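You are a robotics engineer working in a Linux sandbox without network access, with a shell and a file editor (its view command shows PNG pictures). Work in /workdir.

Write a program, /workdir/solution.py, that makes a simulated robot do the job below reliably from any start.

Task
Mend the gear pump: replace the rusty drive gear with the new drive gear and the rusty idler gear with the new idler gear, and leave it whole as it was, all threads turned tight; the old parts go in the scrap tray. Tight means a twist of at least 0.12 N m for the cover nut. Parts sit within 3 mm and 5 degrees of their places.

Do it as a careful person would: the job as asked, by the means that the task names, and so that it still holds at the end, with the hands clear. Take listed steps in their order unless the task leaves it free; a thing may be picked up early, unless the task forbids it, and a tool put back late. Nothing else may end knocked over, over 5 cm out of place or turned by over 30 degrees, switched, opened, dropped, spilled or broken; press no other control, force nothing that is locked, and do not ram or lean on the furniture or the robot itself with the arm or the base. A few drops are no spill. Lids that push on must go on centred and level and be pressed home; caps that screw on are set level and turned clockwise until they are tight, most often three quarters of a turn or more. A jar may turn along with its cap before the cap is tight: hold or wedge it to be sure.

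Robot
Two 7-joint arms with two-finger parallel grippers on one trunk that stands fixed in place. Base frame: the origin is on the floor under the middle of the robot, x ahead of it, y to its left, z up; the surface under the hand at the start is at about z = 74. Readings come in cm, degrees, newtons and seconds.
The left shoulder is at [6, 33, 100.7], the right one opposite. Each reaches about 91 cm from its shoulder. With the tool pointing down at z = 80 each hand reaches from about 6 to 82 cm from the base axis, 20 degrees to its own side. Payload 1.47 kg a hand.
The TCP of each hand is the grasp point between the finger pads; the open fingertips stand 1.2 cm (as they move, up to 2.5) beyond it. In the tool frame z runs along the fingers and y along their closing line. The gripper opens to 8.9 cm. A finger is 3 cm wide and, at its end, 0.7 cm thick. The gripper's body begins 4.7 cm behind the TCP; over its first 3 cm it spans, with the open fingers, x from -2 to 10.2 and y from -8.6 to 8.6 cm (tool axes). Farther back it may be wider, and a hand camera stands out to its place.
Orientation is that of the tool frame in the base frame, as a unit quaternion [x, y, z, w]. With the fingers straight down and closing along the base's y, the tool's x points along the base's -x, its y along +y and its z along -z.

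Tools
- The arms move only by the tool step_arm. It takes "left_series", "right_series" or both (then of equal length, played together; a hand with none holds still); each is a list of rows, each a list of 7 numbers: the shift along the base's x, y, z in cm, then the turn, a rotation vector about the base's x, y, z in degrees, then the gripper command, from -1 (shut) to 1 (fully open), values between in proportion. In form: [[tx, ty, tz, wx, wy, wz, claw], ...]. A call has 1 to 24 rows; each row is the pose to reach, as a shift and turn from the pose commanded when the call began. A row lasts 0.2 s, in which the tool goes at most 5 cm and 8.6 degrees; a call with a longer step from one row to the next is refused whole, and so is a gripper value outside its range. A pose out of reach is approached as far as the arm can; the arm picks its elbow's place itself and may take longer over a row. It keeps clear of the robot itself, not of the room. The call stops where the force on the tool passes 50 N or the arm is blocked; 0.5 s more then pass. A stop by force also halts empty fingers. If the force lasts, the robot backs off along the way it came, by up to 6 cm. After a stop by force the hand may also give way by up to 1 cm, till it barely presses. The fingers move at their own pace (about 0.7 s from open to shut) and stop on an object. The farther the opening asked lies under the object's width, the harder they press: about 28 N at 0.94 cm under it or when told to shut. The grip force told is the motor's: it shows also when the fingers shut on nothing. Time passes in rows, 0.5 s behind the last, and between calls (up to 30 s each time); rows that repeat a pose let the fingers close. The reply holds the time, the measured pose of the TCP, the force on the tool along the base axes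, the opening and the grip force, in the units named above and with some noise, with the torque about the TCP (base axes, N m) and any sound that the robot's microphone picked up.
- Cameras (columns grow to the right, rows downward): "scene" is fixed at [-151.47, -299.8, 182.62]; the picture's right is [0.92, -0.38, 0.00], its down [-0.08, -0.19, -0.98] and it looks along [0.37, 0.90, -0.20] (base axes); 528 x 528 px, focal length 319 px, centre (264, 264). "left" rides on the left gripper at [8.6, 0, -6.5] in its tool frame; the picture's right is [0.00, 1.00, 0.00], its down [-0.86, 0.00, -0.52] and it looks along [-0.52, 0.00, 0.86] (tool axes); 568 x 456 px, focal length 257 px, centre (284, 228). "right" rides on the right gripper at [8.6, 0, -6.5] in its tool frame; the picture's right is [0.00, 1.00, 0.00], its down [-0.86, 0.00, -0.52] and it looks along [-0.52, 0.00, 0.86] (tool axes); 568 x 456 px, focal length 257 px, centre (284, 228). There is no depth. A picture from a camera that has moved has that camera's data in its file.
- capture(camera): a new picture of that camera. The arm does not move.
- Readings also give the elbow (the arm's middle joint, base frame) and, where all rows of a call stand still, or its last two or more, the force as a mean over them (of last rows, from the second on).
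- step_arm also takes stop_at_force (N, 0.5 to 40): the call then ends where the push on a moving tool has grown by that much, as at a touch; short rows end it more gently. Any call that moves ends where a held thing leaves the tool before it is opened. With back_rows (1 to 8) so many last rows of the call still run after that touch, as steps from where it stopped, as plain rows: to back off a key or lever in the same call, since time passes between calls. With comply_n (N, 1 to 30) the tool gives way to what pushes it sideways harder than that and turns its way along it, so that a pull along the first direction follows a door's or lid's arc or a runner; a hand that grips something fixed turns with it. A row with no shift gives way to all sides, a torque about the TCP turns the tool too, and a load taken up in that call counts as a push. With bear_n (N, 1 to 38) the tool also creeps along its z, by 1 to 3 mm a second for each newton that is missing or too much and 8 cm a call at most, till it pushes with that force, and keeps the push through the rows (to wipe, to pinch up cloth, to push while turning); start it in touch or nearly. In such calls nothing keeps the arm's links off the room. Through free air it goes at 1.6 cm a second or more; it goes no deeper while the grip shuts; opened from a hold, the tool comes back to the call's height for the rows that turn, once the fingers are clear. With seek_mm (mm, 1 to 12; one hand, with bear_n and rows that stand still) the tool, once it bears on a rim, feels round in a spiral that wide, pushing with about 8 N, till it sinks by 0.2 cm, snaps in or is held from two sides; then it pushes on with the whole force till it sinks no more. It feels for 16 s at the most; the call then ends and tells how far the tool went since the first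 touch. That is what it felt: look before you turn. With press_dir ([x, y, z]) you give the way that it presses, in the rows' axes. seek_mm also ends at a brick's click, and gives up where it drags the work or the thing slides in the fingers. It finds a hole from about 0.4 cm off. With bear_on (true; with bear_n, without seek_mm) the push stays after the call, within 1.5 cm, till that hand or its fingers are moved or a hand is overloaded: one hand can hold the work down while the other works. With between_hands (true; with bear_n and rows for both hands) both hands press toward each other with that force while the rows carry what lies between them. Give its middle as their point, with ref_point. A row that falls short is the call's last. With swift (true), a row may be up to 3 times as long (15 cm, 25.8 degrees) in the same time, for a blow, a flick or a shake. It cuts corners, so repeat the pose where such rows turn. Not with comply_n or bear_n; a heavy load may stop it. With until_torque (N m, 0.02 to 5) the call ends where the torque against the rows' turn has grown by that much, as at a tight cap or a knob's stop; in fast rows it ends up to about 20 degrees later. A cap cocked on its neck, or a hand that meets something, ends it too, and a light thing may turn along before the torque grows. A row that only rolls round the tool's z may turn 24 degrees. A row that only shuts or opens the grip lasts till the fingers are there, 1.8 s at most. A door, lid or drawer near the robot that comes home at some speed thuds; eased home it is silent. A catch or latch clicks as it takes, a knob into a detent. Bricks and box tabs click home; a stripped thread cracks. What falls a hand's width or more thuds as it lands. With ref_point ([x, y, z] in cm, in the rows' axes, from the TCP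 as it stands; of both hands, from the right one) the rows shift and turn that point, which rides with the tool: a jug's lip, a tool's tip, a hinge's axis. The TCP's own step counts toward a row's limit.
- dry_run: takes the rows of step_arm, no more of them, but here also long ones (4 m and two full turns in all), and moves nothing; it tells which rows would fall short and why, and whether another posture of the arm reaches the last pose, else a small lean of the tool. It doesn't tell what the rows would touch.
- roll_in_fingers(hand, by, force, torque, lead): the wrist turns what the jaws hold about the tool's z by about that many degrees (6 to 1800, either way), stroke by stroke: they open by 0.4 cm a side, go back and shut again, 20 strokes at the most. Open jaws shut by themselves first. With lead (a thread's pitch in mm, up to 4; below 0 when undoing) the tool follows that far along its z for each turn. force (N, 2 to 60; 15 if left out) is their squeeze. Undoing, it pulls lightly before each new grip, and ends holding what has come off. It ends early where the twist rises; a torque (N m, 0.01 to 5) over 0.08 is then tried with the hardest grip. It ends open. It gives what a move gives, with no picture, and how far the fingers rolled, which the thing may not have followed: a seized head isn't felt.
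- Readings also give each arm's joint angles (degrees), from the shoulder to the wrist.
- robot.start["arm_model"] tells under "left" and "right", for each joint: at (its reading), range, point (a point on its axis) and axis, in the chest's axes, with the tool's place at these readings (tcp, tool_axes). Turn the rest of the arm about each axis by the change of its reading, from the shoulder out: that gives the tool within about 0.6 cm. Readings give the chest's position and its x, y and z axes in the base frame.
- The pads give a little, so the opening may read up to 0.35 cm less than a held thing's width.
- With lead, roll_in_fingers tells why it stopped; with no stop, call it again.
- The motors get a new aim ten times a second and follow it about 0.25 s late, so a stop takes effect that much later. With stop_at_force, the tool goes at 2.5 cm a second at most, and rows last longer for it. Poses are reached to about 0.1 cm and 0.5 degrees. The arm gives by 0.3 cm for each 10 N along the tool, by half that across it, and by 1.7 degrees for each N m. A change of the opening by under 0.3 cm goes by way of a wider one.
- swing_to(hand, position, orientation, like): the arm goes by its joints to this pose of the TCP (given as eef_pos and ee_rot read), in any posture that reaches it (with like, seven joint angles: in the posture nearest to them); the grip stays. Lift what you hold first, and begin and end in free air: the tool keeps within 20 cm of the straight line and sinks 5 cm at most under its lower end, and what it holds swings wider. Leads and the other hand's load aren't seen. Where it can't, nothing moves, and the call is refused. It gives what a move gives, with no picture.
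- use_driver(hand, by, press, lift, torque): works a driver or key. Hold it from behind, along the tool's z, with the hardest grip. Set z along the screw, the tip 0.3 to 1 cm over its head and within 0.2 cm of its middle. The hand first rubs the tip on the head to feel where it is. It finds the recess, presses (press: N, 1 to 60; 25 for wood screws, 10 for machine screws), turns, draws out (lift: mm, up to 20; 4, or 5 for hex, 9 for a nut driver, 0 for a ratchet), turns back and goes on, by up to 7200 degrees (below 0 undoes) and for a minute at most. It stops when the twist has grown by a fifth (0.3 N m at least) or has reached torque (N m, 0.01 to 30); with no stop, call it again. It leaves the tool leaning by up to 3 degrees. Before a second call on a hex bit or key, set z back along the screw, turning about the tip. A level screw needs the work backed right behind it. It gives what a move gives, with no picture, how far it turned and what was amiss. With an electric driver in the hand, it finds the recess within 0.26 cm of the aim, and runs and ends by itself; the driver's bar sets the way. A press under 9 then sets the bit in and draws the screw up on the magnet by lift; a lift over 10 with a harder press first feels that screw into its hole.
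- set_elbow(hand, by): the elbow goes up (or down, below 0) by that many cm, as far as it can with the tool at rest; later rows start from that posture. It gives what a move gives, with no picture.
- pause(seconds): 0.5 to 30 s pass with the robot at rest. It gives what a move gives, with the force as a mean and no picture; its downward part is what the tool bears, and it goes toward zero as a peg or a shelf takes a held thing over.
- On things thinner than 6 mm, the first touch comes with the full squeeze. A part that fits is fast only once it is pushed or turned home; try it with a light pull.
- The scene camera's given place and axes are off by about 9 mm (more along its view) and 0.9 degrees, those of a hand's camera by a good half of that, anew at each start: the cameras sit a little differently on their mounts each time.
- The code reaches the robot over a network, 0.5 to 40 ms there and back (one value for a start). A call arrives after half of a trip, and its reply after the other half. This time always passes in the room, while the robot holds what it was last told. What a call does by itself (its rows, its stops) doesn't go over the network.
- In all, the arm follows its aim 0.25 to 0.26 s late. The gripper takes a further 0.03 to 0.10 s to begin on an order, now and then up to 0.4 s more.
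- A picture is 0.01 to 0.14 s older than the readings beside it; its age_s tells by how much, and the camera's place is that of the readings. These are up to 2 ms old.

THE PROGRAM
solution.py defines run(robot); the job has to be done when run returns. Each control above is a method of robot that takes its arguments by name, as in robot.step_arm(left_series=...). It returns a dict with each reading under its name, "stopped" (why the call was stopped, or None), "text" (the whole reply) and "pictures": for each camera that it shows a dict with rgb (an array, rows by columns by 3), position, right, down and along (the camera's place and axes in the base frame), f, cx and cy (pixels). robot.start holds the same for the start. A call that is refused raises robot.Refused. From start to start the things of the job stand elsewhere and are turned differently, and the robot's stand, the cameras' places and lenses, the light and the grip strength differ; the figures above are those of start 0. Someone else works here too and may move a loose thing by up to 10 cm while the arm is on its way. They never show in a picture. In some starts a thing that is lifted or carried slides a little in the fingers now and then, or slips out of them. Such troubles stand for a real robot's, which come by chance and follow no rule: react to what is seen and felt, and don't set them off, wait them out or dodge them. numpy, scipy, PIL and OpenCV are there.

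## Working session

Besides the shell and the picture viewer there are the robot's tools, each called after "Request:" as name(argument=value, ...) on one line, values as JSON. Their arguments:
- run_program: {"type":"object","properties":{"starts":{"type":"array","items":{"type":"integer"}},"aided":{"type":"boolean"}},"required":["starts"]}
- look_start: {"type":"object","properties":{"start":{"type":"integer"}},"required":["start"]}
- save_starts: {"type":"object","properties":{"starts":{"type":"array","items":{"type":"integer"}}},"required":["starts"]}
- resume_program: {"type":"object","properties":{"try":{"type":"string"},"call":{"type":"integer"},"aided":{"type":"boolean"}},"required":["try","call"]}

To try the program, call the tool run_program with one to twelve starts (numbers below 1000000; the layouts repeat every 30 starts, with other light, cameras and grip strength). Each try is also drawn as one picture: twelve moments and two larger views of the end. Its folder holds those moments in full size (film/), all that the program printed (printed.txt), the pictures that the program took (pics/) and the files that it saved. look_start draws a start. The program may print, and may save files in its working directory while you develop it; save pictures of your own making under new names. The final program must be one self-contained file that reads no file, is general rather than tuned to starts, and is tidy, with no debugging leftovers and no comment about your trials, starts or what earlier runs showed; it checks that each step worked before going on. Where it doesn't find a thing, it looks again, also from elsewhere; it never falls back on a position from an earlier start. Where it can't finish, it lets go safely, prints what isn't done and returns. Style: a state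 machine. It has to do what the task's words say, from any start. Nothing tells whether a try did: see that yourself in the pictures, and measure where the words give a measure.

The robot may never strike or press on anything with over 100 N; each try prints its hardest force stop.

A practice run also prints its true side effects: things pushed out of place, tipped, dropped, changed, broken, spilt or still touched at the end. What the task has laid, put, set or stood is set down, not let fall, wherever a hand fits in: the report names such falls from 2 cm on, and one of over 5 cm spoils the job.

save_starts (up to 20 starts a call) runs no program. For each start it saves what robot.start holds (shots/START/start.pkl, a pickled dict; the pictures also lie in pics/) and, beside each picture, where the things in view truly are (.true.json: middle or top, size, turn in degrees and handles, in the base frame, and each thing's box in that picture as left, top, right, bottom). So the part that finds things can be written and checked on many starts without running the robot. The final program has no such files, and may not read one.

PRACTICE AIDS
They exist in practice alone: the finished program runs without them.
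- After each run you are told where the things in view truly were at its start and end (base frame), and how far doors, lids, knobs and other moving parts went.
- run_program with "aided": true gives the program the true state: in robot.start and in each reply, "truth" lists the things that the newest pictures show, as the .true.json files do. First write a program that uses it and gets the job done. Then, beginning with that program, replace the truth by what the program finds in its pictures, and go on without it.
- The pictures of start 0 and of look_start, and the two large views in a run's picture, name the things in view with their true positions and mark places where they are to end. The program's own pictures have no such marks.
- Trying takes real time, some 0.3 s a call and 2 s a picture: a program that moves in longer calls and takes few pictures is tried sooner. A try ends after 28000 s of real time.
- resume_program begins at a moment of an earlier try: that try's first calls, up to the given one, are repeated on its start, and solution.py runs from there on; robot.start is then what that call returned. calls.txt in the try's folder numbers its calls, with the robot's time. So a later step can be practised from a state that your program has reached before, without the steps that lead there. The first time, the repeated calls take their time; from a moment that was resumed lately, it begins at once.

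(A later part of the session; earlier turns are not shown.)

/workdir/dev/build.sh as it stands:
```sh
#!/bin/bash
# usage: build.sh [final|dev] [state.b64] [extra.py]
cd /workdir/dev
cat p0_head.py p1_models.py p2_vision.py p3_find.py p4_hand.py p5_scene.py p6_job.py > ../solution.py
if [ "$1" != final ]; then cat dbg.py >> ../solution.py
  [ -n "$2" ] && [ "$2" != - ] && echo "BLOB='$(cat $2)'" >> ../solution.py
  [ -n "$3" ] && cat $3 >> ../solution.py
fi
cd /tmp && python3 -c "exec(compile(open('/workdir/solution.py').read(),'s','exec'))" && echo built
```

```bash
cd /workdir/dev; sed -n 330,610p p6_job.py; cat dbg.py
```

```text
            return self.finish
        part, hand = self.part, self.holder
        if part.where == "lost":
            return self.hunt
        if part.kind == "nut" and part.where in ("pump", "stud"):
            return self.tighten if self.goal == "pump" else self.unscrew
        if not hand:
            return self.pick_up
        hand.deliveries += 1
        if self.goal == "tray" and hand.deliveries <= 3:
            return self.scrap
        if self.goal == "pump" and hand.deliveries <= 2 and hand.grip.mounts and hand.serves(part.seat):
            return self.mount
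        return self.set_aside

    def reach_for(self, part, hands, bias):
        """Bring the best hand over a part; returns the hand and its grip."""
        options = []
        for hand in hands:
            for grip in grips(part.kind):
                tool = part.pose @ grip.tool
                hover = lifted(tool, 5.5)
                cost = hand.strain(tool, hover) if tool[2, 2] < -0.4 else np.inf
                if np.isfinite(cost):
                    cost += self.scene.crowding(hand_points(grip.clear), [tool, lifted(tool, 2.5), hover])
                    options.append((cost + grip.cost + bias(hand, grip, tool), hand, hover, tool, grip))
        return self.approach(options)

    def close_in(self, hand, tool, opening):
        """Go down to a grip from over it, ready to stop at a touch."""
        hand.asked = opening
        hand.move(lifted(tool, 4.5))
        if hand.feel(tool, 6, pace=0.45) and hand.tool[2, 3] > tool[2, 3] + 0.35:
            raise Trouble("the fingers met something on their way down")

    def tip_up(self, hand):
        """Raise a lying gear with its foot kept down, so that its weight doesn't turn it in the fingers."""
        gear = hand.part
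        lying = hand.aim @ gear.pose
        angle, axis = angle_between(lying[:3, 2], Z) - 25, unit(np.cross(lying[:3, 2], Z))
        spot = np.r_[lying[:2, 3], apply(lying, gear.model.corners)[:, 2].min() + 0.1]
        tools = [resting(gear.model, rot(axis * angle * f) @ lying[:3, :3], spot) @ inv(gear.pose) for f in shares(angle / 5)]
        if angle > 10 and self.scene.gaps(hand_points(hand.grip.width), tools).min() > 0 and hand.can_follow(tools):
            hand.send(tools, stop_at_force=8)

    def pick_up(self):
        scene, part = self.scene, self.part

        def detour(hand, grip, _):
            regrip = self.goal == "pump" and not (grip.mounts and hand.serves(part.seat))
            return 7 * regrip + 2.5 * (hand is self.right)

        for _ in range(3):
            planned = part.pose
            hand, grip = self.reach_for(part, self.hands, detour)
            if part.where != "pump":
                self.sight(hand, part)
            if np.linalg.norm((part.pose - planned)[:3, 3]) < 0.5:
                break
        lift = 5.0 if scene.over_pump(part.pose[:3, 3]) else 1.0
        self.close_in(hand, part.pose @ grip.tool, grip.clear)
        hand.take(part, grip, part.pose)
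        if part.is_gear and grip.mounts:
            self.tip_up(hand)
        if hand.feel(lifted(hand.aim, lift), 15, pace=0.5):
            raise Trouble(f"the {part.name} does not lift")
        return self.choose

    def carry_over(self, hand, places):
        """Bring the held part over the best of the (cost, pose) that places() offers; returns that pose."""
        scene = self.scene
        for _ in range(3):
            shape, body, options = hand.shape(None), hand_points(hand.grip.clear), []
            for cost, place in places():
                tool = place @ inv(hand.part.pose)
                hover = lifted(tool, scene.rise_to_cruise(shape, tool))
                cost += hand.strain(tool, hover)
                if np.isfinite(cost):
                    cost += scene.crowding(body, [lifted(tool, h) for h in (0.1, 3, 6)] + [hover])
                    options.append((cost, hand, hover, tool, place))
            _, place = self.approach(options)
            if not self.load_has_slid(hand):
                break
        return place

    def put_down(self, hand, place, where):
        """Lower the held part from right over a place until it rests there, and let go."""
        part = hand.part
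        tool = place @ inv(part.pose)
        touched = hand.feel(lifted(tool, 1.5), 5, pace=0.5) or hand.feel(lifted(tool, -2.5), 3, pace=0.25)
        off = abs(hand.tool[2, 3] - tool[2, 3])
        if not touched or off > 0.8 + 1.4 * (hand.deliveries - 1):
            self.scene.bare[np.linalg.norm(bench_grid(place[2, 3]) - place[:3, 3], axis=2) < 5] = 0
            raise Trouble(f"the {part.name} did not come to rest where it should")
        hand.release(where if off < 0.8 else "lost")
        part.pose = lifted(part.pose, place[2, 3] - part.pose[2, 3])
        self.withdraw(hand)

    def set_aside(self):
        """Set the held part down on bare bench within the left hand's reach, as upright as the grip allows."""
        scene, hand, part = self.scene, self.holder, self.part
        tilts = {0: 0.0, 90: 6.0} if part.is_gear else {0: 0.0, 26: 3.0} if part.kind == "nut" else {0: 0.0}

        def places():
            for tilt, penalty in tilts.items():
                for turn in part.turns(tilt):
                    for cost, place in scene.free_places(part, turn, (hand.shoulder, self.left.shoulder)):
                        top_away = turn[:, 2] @ unit((place[:3, 3] - self.left.shoulder) * (1, 1, 0))
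                        yield cost + penalty + 2 * top_away, place

        place = self.carry_over(hand, places)
        self.put_down(hand, place, "lost" if place[2, 2] < 0.99 else "bench" if self.goal == "bench" else "loose")
        if self.goal != "bench":
            self.setbacks += 1
        return self.choose if self.setbacks <= self.PATIENCE else self.finish

    def scrap(self):
        """Lay the held gear down in the tray."""
        scene, hand, gear = self.scene, self.holder, self.part

        def places():
            return [(cost + max(0, 66 - tilt) / 8, place) for tilt in (48, 58, 66, 90)
                    for turn in gear.turns(tilt) for cost, place in scene.tray_places(gear, turn)]

        place = self.carry_over(hand, places)
        if self.tray_has_moved(hand) or hand.parked:
            place = self.carry_over(hand, places)
        self.put_down(hand, place, "tray")
        hand.look()
        if self.tray_has_moved(hand):
            gear.where = "lost"
        return self.choose

    def lower_home(self, hand, tool):
        """Lower the held part until the tool is at this pose, feeling for the way in; returns whether it got there."""
        part = hand.part
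        home = THREAD_START + 0.25 if part.kind == "nut" else 0.4
        if hand.feel(lifted(tool, FIRST_TOUCH[part.kind] + 0.8), 5, pace=0.5):
            return False
        for _ in range(5):
            height = hand.tool[2, 3] - tool[2, 3]
            if height > home and not hand.feel(lifted(hand.aim, home - 1.2 - height), 4):
                return False
            if hand.tool[2, 3] - tool[2, 3] > home:
                hand.seek(6 if part.is_flat else 8)
            elif part.kind != "nut" or hand.feel(lifted(hand.aim, 0.9), 4, pace=0.15):
                return True
        return False

    def mount(self):
        """Fit the held part into or onto the pump."""
        scene, hand, part = self.scene, self.holder, self.part
        seat = self.carry_over(hand, lambda: [(0.0, seat) for seat in scene.seats(part)])
        if not self.lower_home(hand, seat @ inv(part.pose)):
            raise Trouble(f"the {part.name} does not go home")
        if part.kind == "nut":
            hand.release("stud")
            part.pose = pose(seat[:3, 3] + Z * THREAD_START, rot(Z * heading(part.pose[:3, 0])))
            return self.choose
        hand.release("pump")
        part.pose = seat
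        self.withdraw(hand)
        if self.sight_fitted(hand, part) > 0.35:
            part.where = "lost"
            raise Trouble(f"the {part.name} is not down on its seat")
        part.pose[2, 3] = seat[2, 3]
        return self.choose

    def grip_nut(self, way):
        """Shut the left hand's fingers on a nut on its stud, for turning it up (1) or down (-1)."""
        nut = self.part
        for hand in self.hands:
            self.withdraw(hand)

        def wound_back(hand, _, tool):
            return way * hand.twist_and_lean(tool)[0] / 20 if tool[2, 2] < -0.99 else np.inf

        hand, grip = self.reach_for(nut, [self.left], wound_back)
        self.sight_fitted(hand, nut)
        self.close_in(hand, nut.pose @ grip.tool, grip.clear)
        self.regrip(hand, nut, grip, hand.twist_and_lean(hand.aim)[0])
        return hand, grip

    def stroke(self, hand, nut, to_twist, pace=ROW_ROLL, pull=0.0, **options):
        """Turn the gripped nut along its thread until the wrist has this twist; returns whether that was stopped."""
        start, angle = hand.aim, to_twist - hand.twist_and_lean(hand.aim)[0]
        rise = max(PITCH * angle / 360, nut.seat[2, 3] - nut.pose[2, 3])
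        poses = [lifted(spun(start, -angle * f), rise * f) for f in shares(abs(angle) / pace)]
        poses += [lifted(poses[-1], pull)] * (3 if pull else 0)
        stopped = any(hand.send(poses[k:k + 24], **options) for k in range(0, len(poses), 24))
        turned = hand.twist_and_lean(hand.aim)[0] - to_twist + angle
        nut.pose = lifted(spun(nut.pose, turned), rise * turned / angle)
        return stopped

    def regrip(self, hand, nut, grip, twist):
        """Open, roll by whole faces of the nut to about this twist, and shut again."""
        rise = nut.pose[2, 3] + grip.tool[2, 3] - hand.aim[2, 3]
        angle = 60 * round((twist - hand.twist_and_lean(hand.aim)[0]) / 60)
        poses = [lifted(spun(hand.aim, -angle * f), rise * f) for f in (0, *shares(abs(angle) / ROW_ROLL))]
        hand.send(poses + poses[-1:], [grip.clear] * len(poses) + [0.0])
        if abs(hand.opening - grip.width) > 0.35:
            nut.where = "lost"
            raise Trouble("the fingers missed the nut")

    def unscrew(self):
        nut = self.part
        hand, grip = self.grip_nut(1)
        nut.where = "stud"
        for _ in range(14):
            if self.stroke(hand, nut, TWIST_LIMIT, pull=0.25):
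                raise Trouble("the nut does not turn")
            if hand.force[2] > -1.5:
                top = hand.aim
                if not hand.feel(lifted(top, 1.2), 5):
                    hand.take(nut, grip, hand.tool @ inv(grip.tool))
                    return self.choose
                hand.move(top)
            self.regrip(hand, nut, grip, -TWIST_LIMIT)
        raise Trouble("the nut does not come off")

    def tighten(self):
        """Run the nut down until it bites, then draw it up in small steps to twice the twist that is asked."""
        nut = self.part
        hand, grip = self.grip_nut(-1)
        for _ in range(14):
            slow = nut.pose[2, 3] - nut.seat[2, 3] < 0.2
            if self.stroke(hand, nut, -TWIST_LIMIT, 8 if slow else ROW_ROLL, until_torque=0.15):
                break
            self.regrip(hand, nut, grip, TWIST_LIMIT)
        else:
            raise Trouble("the nut does not get tight")
        twists = [0.0]
        while np.mean(twists[-2:]) < 2 * TIGHT and len(twists) < 14:
            hand.send([spun(hand.aim, 2.5)])
            nut.pose = spun(nut.pose, -2.5)
            twists.append(hand.read("wrist_torque")[2])
        hand.set_fingers(grip.clear)
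        self.withdraw(hand)
        if self.sight_fitted(hand, nut) > 0.25 or np.mean(twists[-2:]) < 2 * TIGHT:
            raise Trouble("the nut is not tight on the cover")
        nut.where = "pump"
        return self.choose

    # -- states: trouble and the end

    def recover(self):
        """Get the hands clear, then go on from what is known."""
        for hand in self.hands:
            if not hand.parked:
                if not hand.part and hand.asked < 1:
                    hand.set_fingers(3.2)
                self.withdraw(hand)
        if self.jobs is not None:
            return self.choose
        return self.survey if self.left.mount.known else self.find_pump

    def finish(self):
        """Leave nothing in the hands, take them clear of the work and tell how things stand."""
        undone = self.skipped + (self.jobs or [])
        steps = [self.recover, lambda: self.holder and self.set_aside(), lambda: self.park(self.left),
                 lambda: self.park(self.right)]
        for step in steps:
            try:
                step()
            except Exception as trouble:
                print(f"In finish: {trouble}")
        if self.jobs is None:
            print("Not done: the things of the job were not all found, so the pump is as it was.")
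        elif undone:
            print("Not done: " + "; ".join(f"{part.name} to the {goal}" for part, goal in undone) + ".")
        else:
            print("The pump is mended.")


def run(robot):
    repair = Repair(robot)
    repair.run(repair.find_pump)

# ---- dev harness
import pickle as _pk, time as _tm, base64 as _b64, zlib as _zl, traceback as _tb, builtins as _bi, resource as _rs
np.set_printoptions(suppress=True,precision=2,linewidth=200)
_T0=_tm.time(); _LOG=open('log.txt','w'); _G={'calls':0,'time':0,'pics':0,'truth':None,'job':None}
def log(*a): _LOG.write(f"[{_G['calls']:3d} t{_G['time']:6.1f} r{_tm.time()-_T0:4.0f}] "+' '.join(map(str,a))+'\n'); _LOG.flush()
def print(*a): log('PRINT',*a); _bi.print(f"t{_G['time']}",*a)
def pv(P): return f"{P[:3,3]} {rotvec(P).round(1)}"
class _Proxy:
    def __init__(s,r): s._r=r; s.start=r.start; s.Refused=r.Refused
    def __getattr__(s,n):
        f=getattr(s._r,n)
        def g(**k):
            try: r=f(**k)
            except s.Refused as e:
                log('REFUSED',n,e); raise
            finally: _G['calls']+=1
            if n=='dry_run':
                if 'every row is in reach' not in r: log('   dry',str(r)[:160])
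                return r
            _G['time']=r.get('time',_G['time'])
            if n=='capture':
                _G['truth']=r.get('truth'); return r
            side=k.get('hand') or ('left' if 'left_series' in k else 'right' if 'right_series' in k else None)
            if side:
                o={a:b for a,b in k.items() if 'series' not in a and a not in('hand','like','position','orientation')}
                snd=[f'{a}={b}' for a,b in r.items() if 'sound' in a or 'heard' in a]
                log(f"   {n[:5]} {side[0]} n{len(k.get(side+'_series',[]))}",o or '',np.array(r[side+'_eef_pos']),'F',r.get(side+'_mean force',r[side+'_contact_force']),'T',r[side+'_wrist_torque'],'op',r[side+'_opening'],r[side+'_gripper_force'],'j',np.round(r[side+'_joint angles']).astype(int).tolist(),(r['stopped'] or '').replace('the force on the tool changed by as much as was asked; the commanded pose now','FORCE;')[:150],*snd)
            if 'seek_mm' in k: log('   TEXT',r['text'][:400].replace('\n',' | '))
            return r
        return g
def _wrap(cls,name,after):
    f=getattr(cls,name)
    def g(s,*a,**k):
        r=f(s,*a,**k); after(s,r,*a,**k); return r
    g.__name__=name; setattr(cls,name,g)
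_look=Hand.look
def _look2(s):
    v=_look(s); _G['pics']+=1; v.n=_G['pics']; j=_G['job']
    pic={'rgb':v.rgb,'f':v.focal,'cx':v.centre[0]+.5,'cy':v.centre[1]+.5,'position':v.reported[:3,3],'right':v.reported[:3,0],'down':v.reported[:3,1],'along':v.reported[:3,2]}
    _pk.dump({'pic':pic,'cam':s.side,'opening':v.opening,'truth':_G['truth'],'mount':s.mount.error,'pump':j.scene.pump,'fixtures':dict(j.scene.fixtures),'level':j.scene.level,'parts':[(p.name,p.kind,p.where,p.pose) for p in j.scene.parts]},open(f"v{v.n:03d}.pkl",'wb'))
    log('  LOOK',v.n,s.side,'aim-tool',difference(s.aim,s.tool)); return v
Hand.look=_look2
def _truth(name):
    return ' | '.join(f"{t['centre']} y{t['yaw']} t{t['tilt']}" for t in (_G['truth'] or []) if t['name']==name)
_bf=best_fit
def best_fit(model,views,starts,slack,others=(),held=False):
    t=_tm.time(); r=_bf(model,views,starts,slack,others,held); part=_G['job'].part
    P=views[0].tool@r[0] if held else r[0]; c=(model.corners[:,2].min()+model.corners[:,2].max())/2
    log('  REFIT',part.name,'held' if held else 'seated' if slack is SEATED else '','score %.2f'%r[1],'change',(r[0]-starts[0])[:3,3],rotvec(r[0]@inv(starts[0])).round(1),'mid',apply(P,[0,0,c]),'y%.1f t%.1f'%(heading(P[:3,0]),angle_between(P[:3,2],Z)),'TRUE',_truth(part.name),'%.1fs'%(_tm.time()-t))
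    return r
_wrap(Repair,'load_has_slid',lambda s,r,h: r and log('  SLID'))
_wrap(Repair,'tray_has_moved',lambda s,r,h: log('  TRAY moved',r,pv(s.scene.fixtures['tray']),'TRUE',_truth('scrap tray')))
_wrap(Repair,'examine',lambda s,r,spot,rad,w: log('  EXAMINE',spot,rad,r,[(p.name,p.where) for p in w]))
_wrap(Repair,'reach_for',lambda s,r,part,*a: log('  GRIP',r[0].side,'width',r[1].width,'mounts',r[1].mounts,'lean in part %.0f'%angle_between(r[1].tool[:3,2],-Z),'twist,lean',*np.round([(t:=r[0].twist_and_lean(r[0].aim))[0],np.linalg.norm(t[1])]),'gaps',s.scene.gaps(hand_points(r[1].clear),[part.pose@r[1].tool]).min().round(2)))
_wrap(Repair,'carry_over',lambda s,r,h,pl: log('  PLACE',r[:3,3],'tilt %.0f'%angle_between(r[:3,2],Z),'twist,lean',*np.round([(t:=h.twist_and_lean(h.aim))[0],np.linalg.norm(t[1])]),'cam %.1f'%h.aim[2,0]))
def _wrapf(name,fmt):
    f=globals()[name]
    def g(*a,**k):
        t=_tm.time(); r=f(*a,**k); log('  '+name.upper(),fmt(r,*a),'%.1fs'%(_tm.time()-t)); return r
    globals()[name]=g
_wrapf('calibrate',lambda r,views,p:f"{pv(r[0])} score {r[1]:.2f} mount {pv(views[0].mount.error)}")
_wrapf('find_fixture',lambda r,name,*a:f"{name} {pv(r[0])} {r[1]:.2f}")
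_wrapf('strangers',lambda r,*a:[p[:2].tolist() for p in r])
_wrapf('find_gear',lambda r,*a:f"{r[0]} {r[1][:3,3]} axis {r[1][:3,2]} {r[2]:.2f} TRUE {_truth(_G['job'].part.name if _G['job'].jobs else 'new '+r[0]+' gear')}")
for _n in ('find_flat','find_nut','find_cocked'): _wrapf(_n,lambda r,*a:f"{pv(r[0])} {r[1]:.2f} TRUE {_truth(_G['job'].part.name)}")
_wrapf('looks_rusty',lambda r,*a:r)
_wrapf('find_pump',lambda r,*a:[(p[:2,3].round(1).tolist(),round(s,2)) for p,s in r])
def _dump(j,name):
    sc=j.scene; ix=lambda p: None if p is None else sc.parts.index(p)
    if j.jobs is None: return
    d={'state':name,'pump':sc.pump,'fixtures':sc.fixtures,'bare':np.minimum(sc.bare*10,255).astype(np.uint8),'parts':[{k:v for k,v in vars(p).items() if k!='model'} for p in sc.parts],'jobs':[(ix(p),g) for p,g in j.jobs],'pics':_G['pics'],'calls':_G['calls'],
       'hands':[{'error':h.mount.error,'aim':h.aim,'asked':h.asked,'part':ix(h.part),'grip':tuple(h.grip) if h.grip else None,'parked':h.parked,'deliveries':h.deliveries} for h in j.hands],'readings':{k:v for k,v in j.left.readings.items() if k not in('pictures','truth','text')}}
    open(f"s{_G['calls']:04d}_{name}.b64",'w').write(_b64.b64encode(_zl.compress(_pk.dumps(d))).decode())
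def _restore(robot,blob):
    d=_pk.loads(_zl.decompress(_b64.b64decode(blob))); j=Repair.__new__(Repair); j.robot=robot; j.scene=sc=Scene(); j.views=[]; j.setbacks=0; j.skipped=[]; j.dice=np.random.default_rng(0)
    rd=d['readings']; j.hands=j.left,j.right=[Hand(robot,s,rd) for s in('left','right')]
    sc.set_pump(d['pump']); sc.fixtures=d['fixtures']; sc.bare=d['bare']/10; sc.inland=inland(sc.bare)
    for p,v in zip(sc.parts,d['parts']):
        vars(p).update({k:x for k,x in v.items() if k in('pose','where','seat')})
        if p in sc.new and p.where=='bench': p.where='loose'
    j.jobs=[(sc.parts[i],g) for i,g in d['jobs']]; _G['pics']=d['pics']; _G['calls']=d['calls']
    for h,v in zip(j.hands,d['hands']):
        h.mount.error=v['error']; h.mount.known=True; h.aim=v['aim']; h.asked=v['asked']; h.parked=v['parked']; h.settled=False; h.deliveries=v.get('deliveries',1)
        h.part=None if v['part'] is None else sc.parts[v['part']]; h.grip=Grip(*v['grip']) if v['grip'] else None
    return j,d['state']
def _state(name):
    f=getattr(Repair,name)
    def g(s):
        if name!='choose':
            log('STATE',name,s.part.name if s.jobs else '','rss',_rs.getrusage(_rs.RUSAGE_SELF).ru_maxrss>>10); _dump(s,name)
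            if _tm.time()-_T0>globals().get('LIMIT',4000): log('TIME LIMIT'); return None
            if globals().get('STOP') and STOP(s,name): return None
        try: return f(s)
        except Trouble: raise
        except Exception: log(_tb.format_exc()); raise
    g.__name__=name; setattr(Repair,name,g)
for _n in 'find_pump calibrate survey hunt choose pick_up set_aside scrap mount unscrew tighten hand_over recover inspect finish give_up'.split():
    if hasattr(Repair,_n): _state(_n)
def run(robot):
    robot=_Proxy(robot)
    if globals().get('BLOB'): j,st=_restore(robot,BLOB)
    else: j,st=Repair(robot),'find_pump'
    _G['job']=j
    if globals().get('SCRIPT'): return SCRIPT(j)
    j.run(getattr(j,st))
```

```bash
cd /workdir/dev; cat fake.py; (for l in 10 28; do timeout 250 python3 fake.py $l; done) 2>&1 | tail -30
```

```text
"""Kinematic stand-in to smoke-test the planner offline (vision replaced by given poses)."""
import sys,pickle,os,time
os.makedirs('/tmp/fk',exist_ok=True); os.chdir('/tmp/fk')
src=open('/workdir/solution.py').read(); exec(compile(src,'/workdir/solution.py','exec'))
LAY=pickle.load(open('/workdir/dev/layouts.pkl','rb'))
class Fake:
    class Refused(Exception): pass
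    def __init__(s,n):
        s.start=pickle.load(open(f'/workdir/shots/{n}/start.pkl','rb')); s.t=0
        s.P={h:pose(s.start[h+'_eef_pos'],Rotation.from_quat(s.start[h+'_ee_rot']).as_matrix()) for h in('left','right')}
        s.op={'left':8.9,'right':8.9}; s.turned=0
    def reply(s,stopped=None,fz=0):
        r={'stopped':stopped,'time':round(s.t,1),'chest position':s.start['chest position']}
        for h,P in s.P.items():
            r.update({h+'_eef_pos':P[:3,3].tolist(),h+'_ee_rot':Rotation.from_matrix(P[:3,:3]).as_quat().tolist(),h+'_opening':s.op[h],h+'_contact_force':[0,0,fz],h+'_wrist_torque':[0,0,0.3],h+'_gripper_force':0,h+'_joint angles':[0]*7})
        return r
    def pause(s,seconds): s.t+=seconds; return s.reply()
    def capture(s,camera): r=s.reply(); pic=dict(s.start['pictures'][camera]); C=s.P[camera]@CAMERA; pic.update(position=C[:3,3],right=C[:3,0],down=C[:3,1],along=C[:3,2]); r['pictures']={camera:pic}; return r
    def swing_to(s,hand,position,orientation,like): s.t+=3.5; s.P[hand]=pose(position,Rotation.from_quat(orientation).as_matrix()); return s.reply()
    def dry_run(s,**k):
        (n,rows),=k.items(); h=n[:-7]; H=getattr(_G['job'],h)
        return 'every row is in reach' if all(H.spare_reach(nudged(s.P[h],np.array(r[:6])))>0 for r in rows) else 'short'
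    def step_arm(s,stop_at_force=None,until_torque=None,**k):
        (n,rows),=k.items(); h=n[:-7]; P0=s.P[h]; j=_G['job']; H=getattr(j,h); assert len(rows)<=24; fz=0
        for r in rows:
            Q=nudged(P0,np.array(r[:6])); d=rotvec(Q@inv(s.P[h])); a=np.linalg.norm(d); s.t+=0.2
            roll=a>1 and abs(unit(d)@Q[:3,2])>0.9995
            if np.linalg.norm((Q-s.P[h])[:3,3])>5 or a>(24 if roll else 8.6): raise s.Refused(f'step {a} {(Q-s.P[h])[:3,3]}')
            if stop_at_force and H.part and Q[2,3]<s.P[h][2,3]:
                p=H.part; W=Q@p.pose
                if j.jobs[0][1]=='pump' and flat_distance(W[:3,3],p.seat[:3,3])<1: g=W[2,3]-p.seat[2,3]-0.95*(p.kind=='nut')
                else: g=apply(W,p.model.corners)[:,2].min()-74-0.4*(j.jobs[0][1]=='tray')
                if g<0: s.P[h]=lifted(Q,-g); s.t+=.5; return s.reply('touch')
            if stop_at_force==4 and H.part and Q[2,3]>s.P[h][2,3]: return s.reply('touch')
            if until_torque and j.part.pose[2,3]-j.part.seat[2,3]<0.02: return s.reply('torque')
            s.P[h]=Q; want=(r[6]+1)/2*8.9
            if want<0.8:
                w={'nut':1.7,'plate':5.6,'cover':5.6}.get(j.part.kind) or (H.grip.width if H.part else 4.0 if s.op[h]>3.9 else 1.4)
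                want=w
            if abs(want-s.op[h])>0.1: s.t+=0.3
            s.op[h]=want
        s.t+=.5
        if j.jobs and j.part.kind=='nut' and j.part.where=='stud' and j.part.pose[2,3]-j.part.seat[2,3]<0.85: fz=-4
        return s.reply(None,fz)
def truth(n):
    T=LAY[n]; c=T['pump cover']['centre']; pump=pose([c[0],c[1],74]); t=T['scrap tray']
    l=T.get('leaflet',{'centre':[c[0]+21,c[1],0],'yaw':-90}); Rz=rot(Z*(l['yaw']+90))
    fx={'tray':pose([*t['centre'][:2],74],rot(Z*(t['yaw']+90))),'rack':shifted(pump,[7,-26,0]),'leaflet':pose(np.r_[l['centre'][:2],74]-Rz[:,0]*19.3/2,Rz@rot(Y*-63))}
    G={}
    for k in GEAR_TOP:
        g=T[f'new {k} gear']; off=(GEAR_TOP[k]-GEAR_FOOT)/2
        az=AZ.get(n,g['yaw']+90) if g['tilt']>5 else g['yaw']
        R=rot(Z*az)@rot(Y*g['tilt'])@rot(Z*15); P=pose(np.array(g['centre'])-R[:,2]*off,R)
        G[k]=resting(MODELS[k],R,np.r_[P[:2,3],74])
    if 'leaflet' not in T: fx['leaflet'][0,3]=max(fx['leaflet'][0,3],*[p[0,3]+3 for p in G.values() if abs(p[1,3]-c[1])<24])
    return pump,fx,G
AZ={}
def one(n,az=None):
    global _LOG; _LOG=open(f'log{n}_{az}.txt','w')
    global find_pump,calibrate,find_fixture,strangers,find_gear,bare_bench,fit,best_fit,search,home_in,looks_rusty
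    if az is not None: AZ[n]=az
    pump,fx,G=truth(n)
    find_pump=lambda v,l:[(pump,.7)]; calibrate=lambda v,p:(pump,.7); find_fixture=lambda name,*a:(fx[name],.5)
    strangers=lambda *a:[np.r_[p[:2,3],74] for p in G.values()]
    def find_gear(v,spot,*a):
        j=_G['job']
        if j.jobs: return j.part.kind,j.part.pose,.6
        k=min(G,key=lambda k:flat_distance(G[k][:3,3],spot)); return k,G[k],.6
    def bare_bench(v,l):
        g=bench_grid(74); b=(g[...,0]>pump[0,3]-26)&(g[...,0]<pump[0,3]+25)&(g[...,1]<pump[1,3]+32)
        for m,P in _G['job'].scene.things():
            pts=hull(apply(P,m.corners)[:,:2]); b&=cv2.fillConvexPoly(np.zeros(b.shape,np.uint8),np.rint((pts-(20,-55))*2).astype(np.int32)[:,::-1].copy(),1)==0
        return 0.5*ndimage.distance_transform_edt(np.pad(b,1))[1:-1,1:-1]
    fit=lambda m,v,p,*a,**k:(p,.6)
    best_fit=lambda m,v,st,*a,**k:(st[0],.6); search=lambda m,v,st,*a,**k:st; home_in=lambda m,v,st,*a:(st[0],0); looks_rusty=lambda *a:_G['job'].part.is_rusty
    _pk.dump=lambda *a:None
    _G.update(calls=0,time=0,pics=0); t=time.time()
    _bi.print('== layout',n,az); f=Fake(n); run(f); _bi.print('   robot time',round(f.t),'calls',_G['calls'],'pics',_G['pics'],'cpu',round(time.time()-t))
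if __name__=='__main__':
    for a in sys.argv[1:]:
        one(*[int(x) for x in a.split(':')])
== layout 10 None
t609.1 The pump is mended.
   robot time 609 calls 374 pics 46 cpu 10
== layout 28 None
t606.6 The pump is mended.
   robot time 607 calls 373 pics 46 cpu 10
```

```bash
cd /workdir/dev; (python3 fake.py 0 2 4 6 8 12 14 16 18 20 22 24 26 > /tmp/f1.txt 2>&1 &  python3 fake.py 1 3 5 7 9 11 13 15 17 19 21 23 25 27 29 > /tmp/f2.txt 2>&1; wait); cat /tmp/f1.txt /tmp/f2.txt | paste - - - | cut -c1-200; grep -h -A0 "PLACE" /tmp/fk/log10_None.txt
```

```text
== layout 0 None	t581.8 The pump is mended.	   robot time 582 calls 364 pics 46 cpu 9
== layout 2 None	t664.5 The pump is mended.	   robot time 665 calls 427 pics 56 cpu 12
== layout 4 None	t586.2 The pump is mended.	   robot time 586 calls 364 pics 46 cpu 9
== layout 6 None	t586.3 The pump is mended.	   robot time 586 calls 365 pics 46 cpu 8
== layout 8 None	t581.8 The pump is mended.	   robot time 582 calls 364 pics 46 cpu 6
== layout 12 None	t584.0 The pump is mended.	   robot time 584 calls 364 pics 46 cpu 7
== layout 14 None	t598.9 The pump is mended.	   robot time 599 calls 367 pics 46 cpu 7
== layout 16 None	t586.4 The pump is mended.	   robot time 586 calls 364 pics 46 cpu 10
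== layout 18 None	t645.1 The pump is mended.	   robot time 645 calls 403 pics 51 cpu 11
== layout 20 None	t594.4 The pump is mended.	   robot time 594 calls 367 pics 46 cpu 9
== layout 22 None	t640.5 The pump is mended.	   robot time 641 calls 403 pics 51 cpu 10
== layout 24 None	t588.2 The pump is mended.	   robot time 588 calls 364 pics 46 cpu 9
== layout 26 None	t585.2 The pump is mended.	   robot time 585 calls 364 pics 46 cpu 9
== layout 1 None	t625.7 The pump is mended.	   robot time 626 calls 397 pics 51 cpu 9
== layout 3 None	t586.1 The pump is mended.	   robot time 586 calls 366 pics 46 cpu 8
== layout 5 None	t585.8 The pump is mended.	   robot time 586 calls 364 pics 46 cpu 7
== layout 7 None	t632.9 The pump is mended.	   robot time 633 calls 405 pics 51 cpu 8
== layout 9 None	t596.6 The pump is mended.	   robot time 597 calls 369 pics 46 cpu 8
== layout 11 None	t602.1 The pump is mended.	   robot time 602 calls 371 pics 46 cpu 7
== layout 13 None	t583.4 The pump is mended.	   robot time 583 calls 364 pics 46 cpu 8
== layout 15 None	t637.1 The pump is mended.	   robot time 637 calls 402 pics 51 cpu 9
== layout 17 None	t582.4 The pump is mended.	   robot time 582 calls 364 pics 46 cpu 8
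== layout 19 None	t625.1 The pump is mended.	   robot time 625 calls 398 pics 51 cpu 10
== layout 21 None	t586.7 The pump is mended.	   robot time 587 calls 366 pics 46 cpu 9
== layout 23 None	t675.8 The pump is mended.	   robot time 676 calls 466 pics 56 cpu 11
== layout 25 None	t594.9 The pump is mended.	   robot time 595 calls 367 pics 46 cpu 10
== layout 27 None	t583.2 The pump is mended.	   robot time 583 calls 364 pics 46 cpu 8
== layout 29 None	t582.2 The pump is mended.	   robot time 582 calls 364 pics 46 cpu 9
[100 t 136.7 r   2]   PLACE [60.5 24.5 74. ] tilt 0 twist,lean 39.0 0.0 cam 0.0
--
[133 t 221.6 r   3]   PLACE [36.5  8.  74. ] tilt 0 twist,lean 99.0 0.0 cam 0.0
--
[147 t 243.7 r   3]   PLACE [51.5 32.  74. ] tilt 0 twist,lean 1.0 0.0 cam 0.0
--
[161 t 266.2 r   3]   PLACE [38. -1. 74.] tilt 0 twist,lean 17.0 0.0 cam 0.0
--
[175 t 288.3 r   6]   PLACE [ 39.55 -20.2   77.01] tilt 58 twist,lean -2.0 58.0 cam 0.8
--
[191 t 311.3 r   8]   PLACE [ 41.15 -14.63  77.01] tilt 58 twist,lean -7.0 58.0 cam 0.8
--
[213 t 340.6 r   8]   PLACE [51.  10.3 79.5] tilt 0 twist,lean 136.0 30.0 cam -0.5
--
[234 t 367.9 r   9]   PLACE [51.   6.7 79.5] tilt 0 twist,lean -60.0 0.0 cam 0.0
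--
[252 t 389.2 r   9]   PLACE [51.   8.5 80.5] tilt 0 twist,lean -61.0 0.0 cam 0.0
--
[270 t 410.5 r  10]   PLACE [51.   8.5 81.3] tilt 0 twist,lean 119.0 0.0 cam 0.0
--
[288 t 430.0 r  10]   PLACE [51.  14.3 82.9] tilt 0 twist,lean -37.0 0.0 cam 0.0
--
[336 t 524.1 r  10]   PLACE [51.   2.7 82.9] tilt 0 twist,lean 94.0 0.0 cam 0.0
```

```bash
cd /workdir/dev; mkdir -p v3; cp p?_*.py dbg.py v3/; ./build.sh dev
```

```text
built
```

Request:
run_program(starts=[0,2,10,18,28,19,23,1,3,6,9,11], aided=true)

```text
start 0: the program ran to its end; ended at 726 s after 393 calls; force stops 0; side effects: none; picture: runs/017_start0/film.png
truly, at the start (base frame, cm): new drive gear middle [67.2, -10.0, 78.7], turned 68.0 degrees; new idler gear middle [64.3, 8.7, 77.4], turned -139.0 degrees; wear plate middle [51.0, 3.5, 80.9], turned -90.0 degrees; pump cover middle [51.0, 3.5, 82.4], turned -90.0 degrees; cover nut middle [51.0, 9.3, 83.7], turned -90.0 degrees; cover nut middle [51.0, -2.3, 83.7], turned -90.0 degrees; rusty drive gear middle [51.0, 5.3, 80.3], turned -90.0 degrees; scrap top [40.0, -22.5, 74.4], turned -90.0 degrees; scrap tray middle [40.0, -22.5, 75.7], turned -90.0 degrees
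truly, at the end (base frame, cm): new drive gear middle [51.0, 5.3, 80.3], turned 89.0 degrees; wear plate middle [51.0, 3.6, 80.9], turned -90.0 degrees; pump cover middle [51.0, 3.5, 82.4], turned -90.0 degrees; cover nut middle [51.0, 9.3, 83.7], turned -15.0 degrees; cover nut middle [51.0, -2.3, 83.7], turned 29.0 degrees; rusty drive gear middle [39.2, -24.3, 76.5], turned -156.0 degrees; rusty idler gear middle [41.1, -19.2, 76.4], turned -162.0 degrees; scrap top [40.0, -22.5, 74.4], turned -90.0 degrees; scrap tray middle [40.0, -22.5, 75.7], turned -90.0 degrees
t618.5 In mount: the cover nut slipped out of the fingers
t726.5 The pump is mended.

start 2: the program ran to its end; ended at 999 s after 471 calls; force stops 0; side effects: none; picture: runs/017_start2/film.png
truly, at the start (base frame, cm): new drive gear middle [61.3, -18.1, 78.7], turned -24.0 degrees; new idler gear middle [44.0, -12.0, 76.4], turned 63.0 degrees; wear plate middle [46.0, 8.5, 80.9], turned -90.0 degrees; pump cover middle [46.0, 8.5, 82.4], turned -90.0 degrees; cover nut middle [46.0, 14.3, 83.7], turned -90.0 degrees; cover nut middle [46.0, 2.7, 83.7], turned -90.0 degrees; rusty drive gear middle [46.0, 10.3, 80.3], turned -90.0 degrees; scrap top [34.5, -17.5, 74.4], turned -88.0 degrees; scrap tray middle [34.5, -17.5, 75.7], turned -88.0 degrees
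truly, at the end (base frame, cm): new drive gear middle [46.0, 10.3, 80.3], turned -5.0 degrees; wear plate middle [46.0, 8.5, 80.9], turned -90.0 degrees; pump cover middle [46.0, 8.5, 82.4], turned -90.0 degrees; cover nut middle [46.0, 14.3, 83.7], turned 16.0 degrees; cover nut middle [46.0, 2.7, 83.7], turned 15.0 degrees; rusty drive gear middle [30.6, -16.5, 76.4], turned 173.0 degrees; rusty idler gear middle [36.6, -15.6, 76.4], turned -62.0 degrees; scrap top [34.5, -17.5, 74.4], turned -88.0 degrees; scrap tray middle [34.5, -17.5, 75.7], turned -88.0 degrees
t493.0 In scrap: the rusty idler gear did not come to rest where it should
t753.1 In pick_up: the fingers shut to 0.0 cm on the cover nut, not to 1.7
t757.2 In pick_up: the cover nut is not where it was
t999.3 The pump is mended.

start 10: the program ran to its end; ended at 873 s after 510 calls; force stops 0; side effects: none; picture: runs/017_start10/film.png
truly, at the start (base frame, cm): new drive gear middle [49.2, -22.0, 76.7], turned -97.0 degrees; new idler gear middle [43.2, 20.5, 77.4], turned -162.0 degrees; wear plate middle [51.0, 8.5, 80.9], turned -90.0 degrees; pump cover middle [51.0, 8.5, 82.4], turned -90.0 degrees; cover nut middle [51.0, 14.3, 83.7], turned -90.0 degrees; cover nut middle [51.0, 2.7, 83.7], turned -90.0 degrees; rusty drive gear middle [51.0, 10.3, 80.3], turned -90.0 degrees; scrap top [39.5, -17.4, 74.4], turned -91.0 degrees; scrap tray middle [39.6, -17.4, 75.7], turned -91.0 degrees; leaflet middle [77.0, -3.8, 87.3], turned -71.0 degrees
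truly, at the end (base frame, cm): new drive gear middle [51.0, 10.4, 80.3], turned 125.0 degrees; wear plate middle [50.9, 8.6, 80.9], turned -90.0 degrees; pump cover middle [51.0, 8.5, 82.4], turned -91.0 degrees; cover nut middle [51.0, 14.3, 83.7], turned -48.0 degrees; cover nut middle [51.0, 2.7, 83.7], turned 14.0 degrees; rusty drive gear middle [38.6, -19.4, 76.4], turned -152.0 degrees; rusty idler gear middle [41.4, -15.0, 76.4], turned -128.0 degrees; scrap top [39.5, -17.4, 74.4], turned -91.0 degrees; scrap tray middle [39.5, -17.4, 75.7], turned -91.0 degrees
t658.2 In pick_up: the fingers shut to 0.0 cm on the cover nut, not to 1.7
t661.4 In pick_up: the cover nut is not where it was
t873.0 The pump is mended.

start 18: the program did not end by itself; ended at 133 s after 96 calls; force stops 0; side effects: gp nut0 is still touched; picture: runs/017_start18/film.png
truly, at the start (base frame, cm): new drive gear middle [52.3, -18.9, 78.7], turned 111.0 degrees; new idler gear middle [67.1, -16.1, 76.1], turned 92.0 degrees; wear plate middle [51.0, 8.5, 80.9], turned -90.0 degrees; pump cover middle [51.0, 8.5, 82.4], turned -90.0 degrees; cover nut middle [51.0, 14.3, 83.7], turned -90.0 degrees; cover nut middle [51.0, 2.7, 83.7], turned -90.0 degrees; rusty drive gear middle [51.0, 10.3, 80.3], turned -90.0 degrees; scrap top [40.0, -17.5, 74.4], turned -90.0 degrees; scrap tray middle [40.0, -17.5, 75.7], turned -90.0 degrees; leaflet middle [72.5, 14.9, 87.3], turned -94.0 degrees
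truly, at the end (base frame, cm): new drive gear middle [52.3, -18.9, 78.7], turned 111.0 degrees; new idler gear middle [67.1, -16.1, 76.1], turned 92.0 degrees; wear plate middle [51.0, 8.5, 80.9], turned -90.0 degrees; pump cover middle [51.0, 8.5, 82.4], turned -90.0 degrees; cover nut middle [51.0, 14.3, 83.8], turned 157.0 degrees; cover nut middle [51.0, 2.7, 83.7], turned -90.0 degrees; rusty drive gear middle [51.0, 10.3, 80.3], turned -90.0 degrees; scrap top [40.0, -17.5, 74.4], turned -90.0 degrees; leaflet middle [72.5, 14.9, 87.3], turned -94.0 degrees; scrap tray middle [40.0, -17.5, 75.7], turned -90.0 degrees

start 28: the program ran to its end; ended at 701 s after 417 calls; force stops 0; side effects: none; picture: runs/017_start28/film.png
truly, at the start (base frame, cm): new drive gear middle [45.1, -30.7, 76.5], turned -99.0 degrees; new idler gear middle [31.2, -5.9, 77.4], turned -63.0 degrees; wear plate middle [46.0, -1.5, 80.9], turned -90.0 degrees; pump cover middle [46.0, -1.5, 82.4], turned -90.0 degrees; cover nut middle [46.0, 4.3, 83.7], turned -90.0 degrees; cover nut middle [46.0, -7.3, 83.7], turned -90.0 degrees; rusty drive gear middle [46.0, 0.3, 80.3], turned -90.0 degrees; scrap top [34.6, -27.4, 74.4], turned -91.0 degrees; scrap tray middle [34.6, -27.4, 75.7], turned -91.0 degrees; leaflet middle [66.9, -10.5, 87.3], turned -84.0 degrees
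truly, at the end (base frame, cm): new drive gear middle [46.0, 0.3, 80.3], turned 120.0 degrees; new idler gear middle [65.6, 4.7, 76.3], turned -154.0 degrees; wear plate middle [33.5, 11.0, 74.4], turned -120.0 degrees; pump cover middle [45.5, 27.5, 75.0], turned 0.0 degrees; cover nut middle [45.5, 17.0, 74.7], turned 60.0 degrees; cover nut middle [56.0, 20.0, 74.7], turned 90.0 degrees; rusty drive gear middle [33.4, -28.2, 76.4], turned 113.0 degrees; rusty idler gear middle [36.4, -25.1, 76.4], turned -128.0 degrees; scrap top [34.6, -27.4, 74.4], turned -91.0 degrees; scrap tray middle [34.6, -27.4, 75.7], turned -91.0 degrees
t470.0 In pick_up: the fingers shut to 0.0 cm on the new idler gear, not to 1.4
t473.9 In pick_up: the new idler gear is not where it was
t552.8 In pick_up: the new idler gear slipped out of the fingers
t598.5 In mount: the new idler gear slipped out of the fingers
t653.0 In pick_up: the new idler gear is not where it was
t674.3 In pick_up: the new idler gear is not where it was
t687.1 In pick_up: no hand has a clear way there
t687.1 In pick_up: no hand has a clear way there
t700.5 Not done: new idler gear to the pump; wear plate to the pump; pump cover to the pump; cover nut to the pump; cover nut to the pump.

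start 19: the program ran to its end; ended at 789 s after 414 calls; force stops 0; side effects: none; picture: runs/017_start19/film.png
truly, at the start (base frame, cm): new drive gear middle [70.2, 2.7, 78.7], turned -115.0 degrees; new idler gear middle [53.9, -14.0, 76.4], turned -69.0 degrees; wear plate middle [56.0, 3.5, 80.9], turned -90.0 degrees; pump cover middle [56.0, 3.5, 82.4], turned -90.0 degrees; cover nut middle [56.0, 9.3, 83.7], turned -90.0 degrees; cover nut middle [56.0, -2.3, 83.7], turned -90.0 degrees; rusty drive gear middle [56.0, 5.3, 80.3], turned -90.0 degrees; scrap top [44.5, -22.5, 74.4], turned -87.0 degrees; scrap tray middle [44.5, -22.5, 75.7], turned -87.0 degrees
truly, at the end (base frame, cm): new drive gear middle [56.0, 5.3, 80.3], turned -117.0 degrees; wear plate middle [56.0, 3.5, 80.9], turned -90.0 degrees; pump cover middle [56.0, 3.5, 82.4], turned -90.0 degrees; cover nut middle [56.0, 9.3, 83.7], turned -19.0 degrees; cover nut middle [56.0, -2.3, 83.7], turned 77.0 degrees; rusty drive gear middle [45.5, -19.9, 76.4], turned -159.0 degrees; rusty idler gear middle [45.2, -27.1, 76.4], turned -64.0 degrees; scrap top [44.5, -22.5, 74.4], turned -87.0 degrees; scrap tray middle [44.5, -22.5, 75.7], turned -87.0 degrees
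t497.2 In pick_up: the fingers met something on their way down
t789.3 The pump is mended.

start 23: the program ran to its end; ended at 873 s after 454 calls; force stops 0; side effects: none; picture: runs/017_start23/film.png
truly, at the start (base frame, cm): new drive gear middle [71.0, -7.9, 78.7], turned -13.0 degrees; new idler gear middle [68.4, -20.9, 76.4], turned 156.0 degrees; wear plate middle [51.0, 8.5, 80.9], turned -90.0 degrees; pump cover middle [51.0, 8.5, 82.4], turned -90.0 degrees; cover nut middle [51.0, 14.3, 83.7], turned -90.0 degrees; cover nut middle [51.0, 2.7, 83.7], turned -90.0 degrees; rusty drive gear middle [51.0, 10.3, 80.3], turned -90.0 degrees; scrap top [40.0, -17.5, 74.4], turned -90.0 degrees; scrap tray middle [40.0, -17.5, 75.7], turned -90.0 degrees
truly, at the end (base frame, cm): new drive gear middle [51.0, 10.4, 80.3], turned 12.0 degrees; wear plate middle [51.0, 8.5, 80.9], turned -90.0 degrees; pump cover middle [51.0, 8.6, 82.4], turned -90.0 degrees; cover nut middle [51.0, 14.3, 83.7], turned 13.0 degrees; cover nut middle [51.0, 2.7, 83.7], turned 74.0 degrees; rusty drive gear middle [39.5, -19.2, 76.5], turned -123.0 degrees; rusty idler gear middle [41.3, -14.2, 76.5], turned -149.0 degrees; scrap top [40.0, -17.5, 74.4], turned -90.0 degrees; scrap tray middle [40.0, -17.5, 75.7], turned -90.0 degrees
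t873.5 The pump is mended.

start 1: the program ran to its end; ended at 819 s after 425 calls; force stops 0; side effects: none; picture: runs/017_start1/film.png
truly, at the start (base frame, cm): new drive gear middle [75.1, 26.7, 78.7], turned -117.0 degrees; new idler gear middle [59.2, 1.0, 76.5], turned -1.0 degrees; wear plate middle [61.0, 18.5, 80.9], turned -90.0 degrees; pump cover middle [61.0, 18.5, 82.4], turned -90.0 degrees; cover nut middle [61.0, 24.3, 83.7], turned -90.0 degrees; cover nut middle [61.0, 12.7, 83.7], turned -90.0 degrees; rusty drive gear middle [61.0, 20.3, 80.3], turned -90.0 degrees; scrap top [49.7, -7.5, 74.4], turned -88.0 degrees; scrap tray middle [49.7, -7.5, 75.7], turned -88.0 degrees
truly, at the end (base frame, cm): new drive gear middle [61.0, 20.4, 80.3], turned -120.0 degrees; wear plate middle [61.0, 18.5, 80.9], turned -90.0 degrees; pump cover middle [61.1, 18.6, 82.4], turned -90.0 degrees; cover nut middle [61.0, 24.3, 83.7], turned 14.0 degrees; cover nut middle [61.0, 12.7, 83.7], turned -60.0 degrees; rusty drive gear middle [50.7, -4.9, 76.5], turned -159.0 degrees; rusty idler gear middle [50.4, -11.7, 76.4], turned -67.0 degrees; scrap top [49.6, -7.5, 74.4], turned -88.0 degrees; turning holder middle [54.3, -78.2, 78.3], turned -90.0 degrees
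t818.5 The pump is mended.

start 3: the program ran to its end; ended at 822 s after 380 calls; force stops 0; side effects: none; picture: runs/017_start3/film.png
truly, at the start (base frame, cm): new drive gear middle [60.1, 7.5, 78.7], turned 64.0 degrees; new idler gear middle [39.7, 11.7, 77.4], turned 115.0 degrees; wear plate middle [51.0, 8.5, 80.9], turned -90.0 degrees; pump cover middle [51.0, 8.5, 82.4], turned -90.0 degrees; cover nut middle [51.0, 14.3, 83.7], turned -90.0 degrees; cover nut middle [51.0, 2.7, 83.7], turned -90.0 degrees; rusty drive gear middle [51.0, 10.3, 80.3], turned -90.0 degrees; scrap top [40.0, -17.5, 74.4], turned -90.0 degrees; scrap tray middle [40.0, -17.5, 75.7], turned -90.0 degrees; leaflet middle [80.2, 7.2, 87.3], turned -96.0 degrees
truly, at the end (base frame, cm): new drive gear middle [51.0, 10.3, 80.3], turned 58.0 degrees; wear plate middle [51.0, 8.5, 80.9], turned -90.0 degrees; pump cover middle [51.0, 8.4, 82.4], turned -90.0 degrees; cover nut middle [51.0, 14.3, 83.7], turned 15.0 degrees; cover nut middle [51.0, 2.7, 83.7], turned 43.0 degrees; rusty drive gear middle [41.4, -14.4, 76.5], turned 30.0 degrees; rusty idler gear middle [38.9, -21.9, 76.4], turned -98.0 degrees; scrap top [40.0, -17.5, 74.4], turned -90.0 degrees; scrap tray middle [40.0, -17.5, 75.7], turned -90.0 degrees
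t822.4 The pump is mended.

start 6: the program ran to its end; ended at 732 s after 375 calls; force stops 0; side effects: none; picture: runs/017_start6/film.png
truly, at the start (base frame, cm): new drive gear middle [45.6, 28.6, 78.7], turned -170.0 degrees; new idler gear middle [57.1, 4.9, 77.4], turned -174.0 degrees; wear plate middle [46.0, 13.5, 80.9], turned -90.0 degrees; pump cover middle [46.0, 13.5, 82.4], turned -90.0 degrees; cover nut middle [46.0, 19.3, 83.7], turned -90.0 degrees; cover nut middle [46.0, 7.7, 83.7], turned -90.0 degrees; rusty drive gear middle [46.0, 15.3, 80.3], turned -90.0 degrees; scrap top [35.0, -12.5, 74.4], turned -90.0 degrees; scrap tray middle [35.0, -12.5, 75.7], turned -90.0 degrees; leaflet middle [75.8, 9.1, 87.3], turned -76.0 degrees
truly, at the end (base frame, cm): new drive gear middle [46.0, 15.3, 80.3], turned -179.0 degrees; wear plate middle [46.0, 13.5, 80.9], turned -89.0 degrees; pump cover middle [46.0, 13.5, 82.4], turned -90.0 degrees; cover nut middle [46.0, 19.3, 83.7], turned 13.0 degrees; cover nut middle [46.0, 7.7, 83.7], turned 72.0 degrees; rusty drive gear middle [36.2, -9.9, 76.4], turned -172.0 degrees; rusty idler gear middle [35.5, -16.9, 76.4], turned -98.0 degrees; scrap top [35.0, -12.5, 74.4], turned -90.0 degrees
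t732.2 The pump is mended.

start 9: the simulator could not run this start; take another

start 11: the program ran to its end; ended at 941 s after 447 calls; force stops 0; side effects: none; picture: runs/017_start11/film.png
truly, at the start (base frame, cm): new drive gear middle [57.7, 15.8, 78.7], turned 92.0 degrees; new idler gear middle [68.0, -21.3, 77.4], turned 141.0 degrees; wear plate middle [56.0, 3.5, 80.9], turned -90.0 degrees; pump cover middle [56.0, 3.5, 82.4], turned -90.0 degrees; cover nut middle [56.0, 9.3, 83.7], turned -90.0 degrees; cover nut middle [56.0, -2.3, 83.7], turned -90.0 degrees; rusty drive gear middle [56.0, 5.3, 80.3], turned -90.0 degrees; scrap top [45.0, -22.5, 74.4], turned -90.0 degrees; scrap tray middle [45.0, -22.5, 75.7], turned -90.0 degrees
truly, at the end (base frame, cm): new drive gear middle [56.0, 5.3, 80.3], turned 92.0 degrees; wear plate middle [56.0, 3.6, 80.9], turned -90.0 degrees; pump cover middle [56.0, 3.5, 82.4], turned -90.0 degrees; cover nut middle [56.0, 9.3, 83.7], turned -18.0 degrees; cover nut middle [56.0, -2.3, 83.7], turned -14.0 degrees; rusty drive gear middle [42.0, -24.7, 76.4], turned 170.0 degrees; rusty idler gear middle [46.3, -20.2, 76.4], turned -129.0 degrees; scrap top [45.0, -22.5, 74.4], turned -90.0 degrees; scrap tray middle [45.0, -22.5, 75.7], turned -90.0 degrees
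t399.5 In set_aside: the wear plate slipped out of the fingers
t438.3 In pick_up: the fingers shut to 0.0 cm on the wear plate, not to 5.6
t441.7 In pick_up: the wear plate is not where it was
t665.3 In mount: the pump cover slipped out of the fingers
t941.1 The pump is mended.
```

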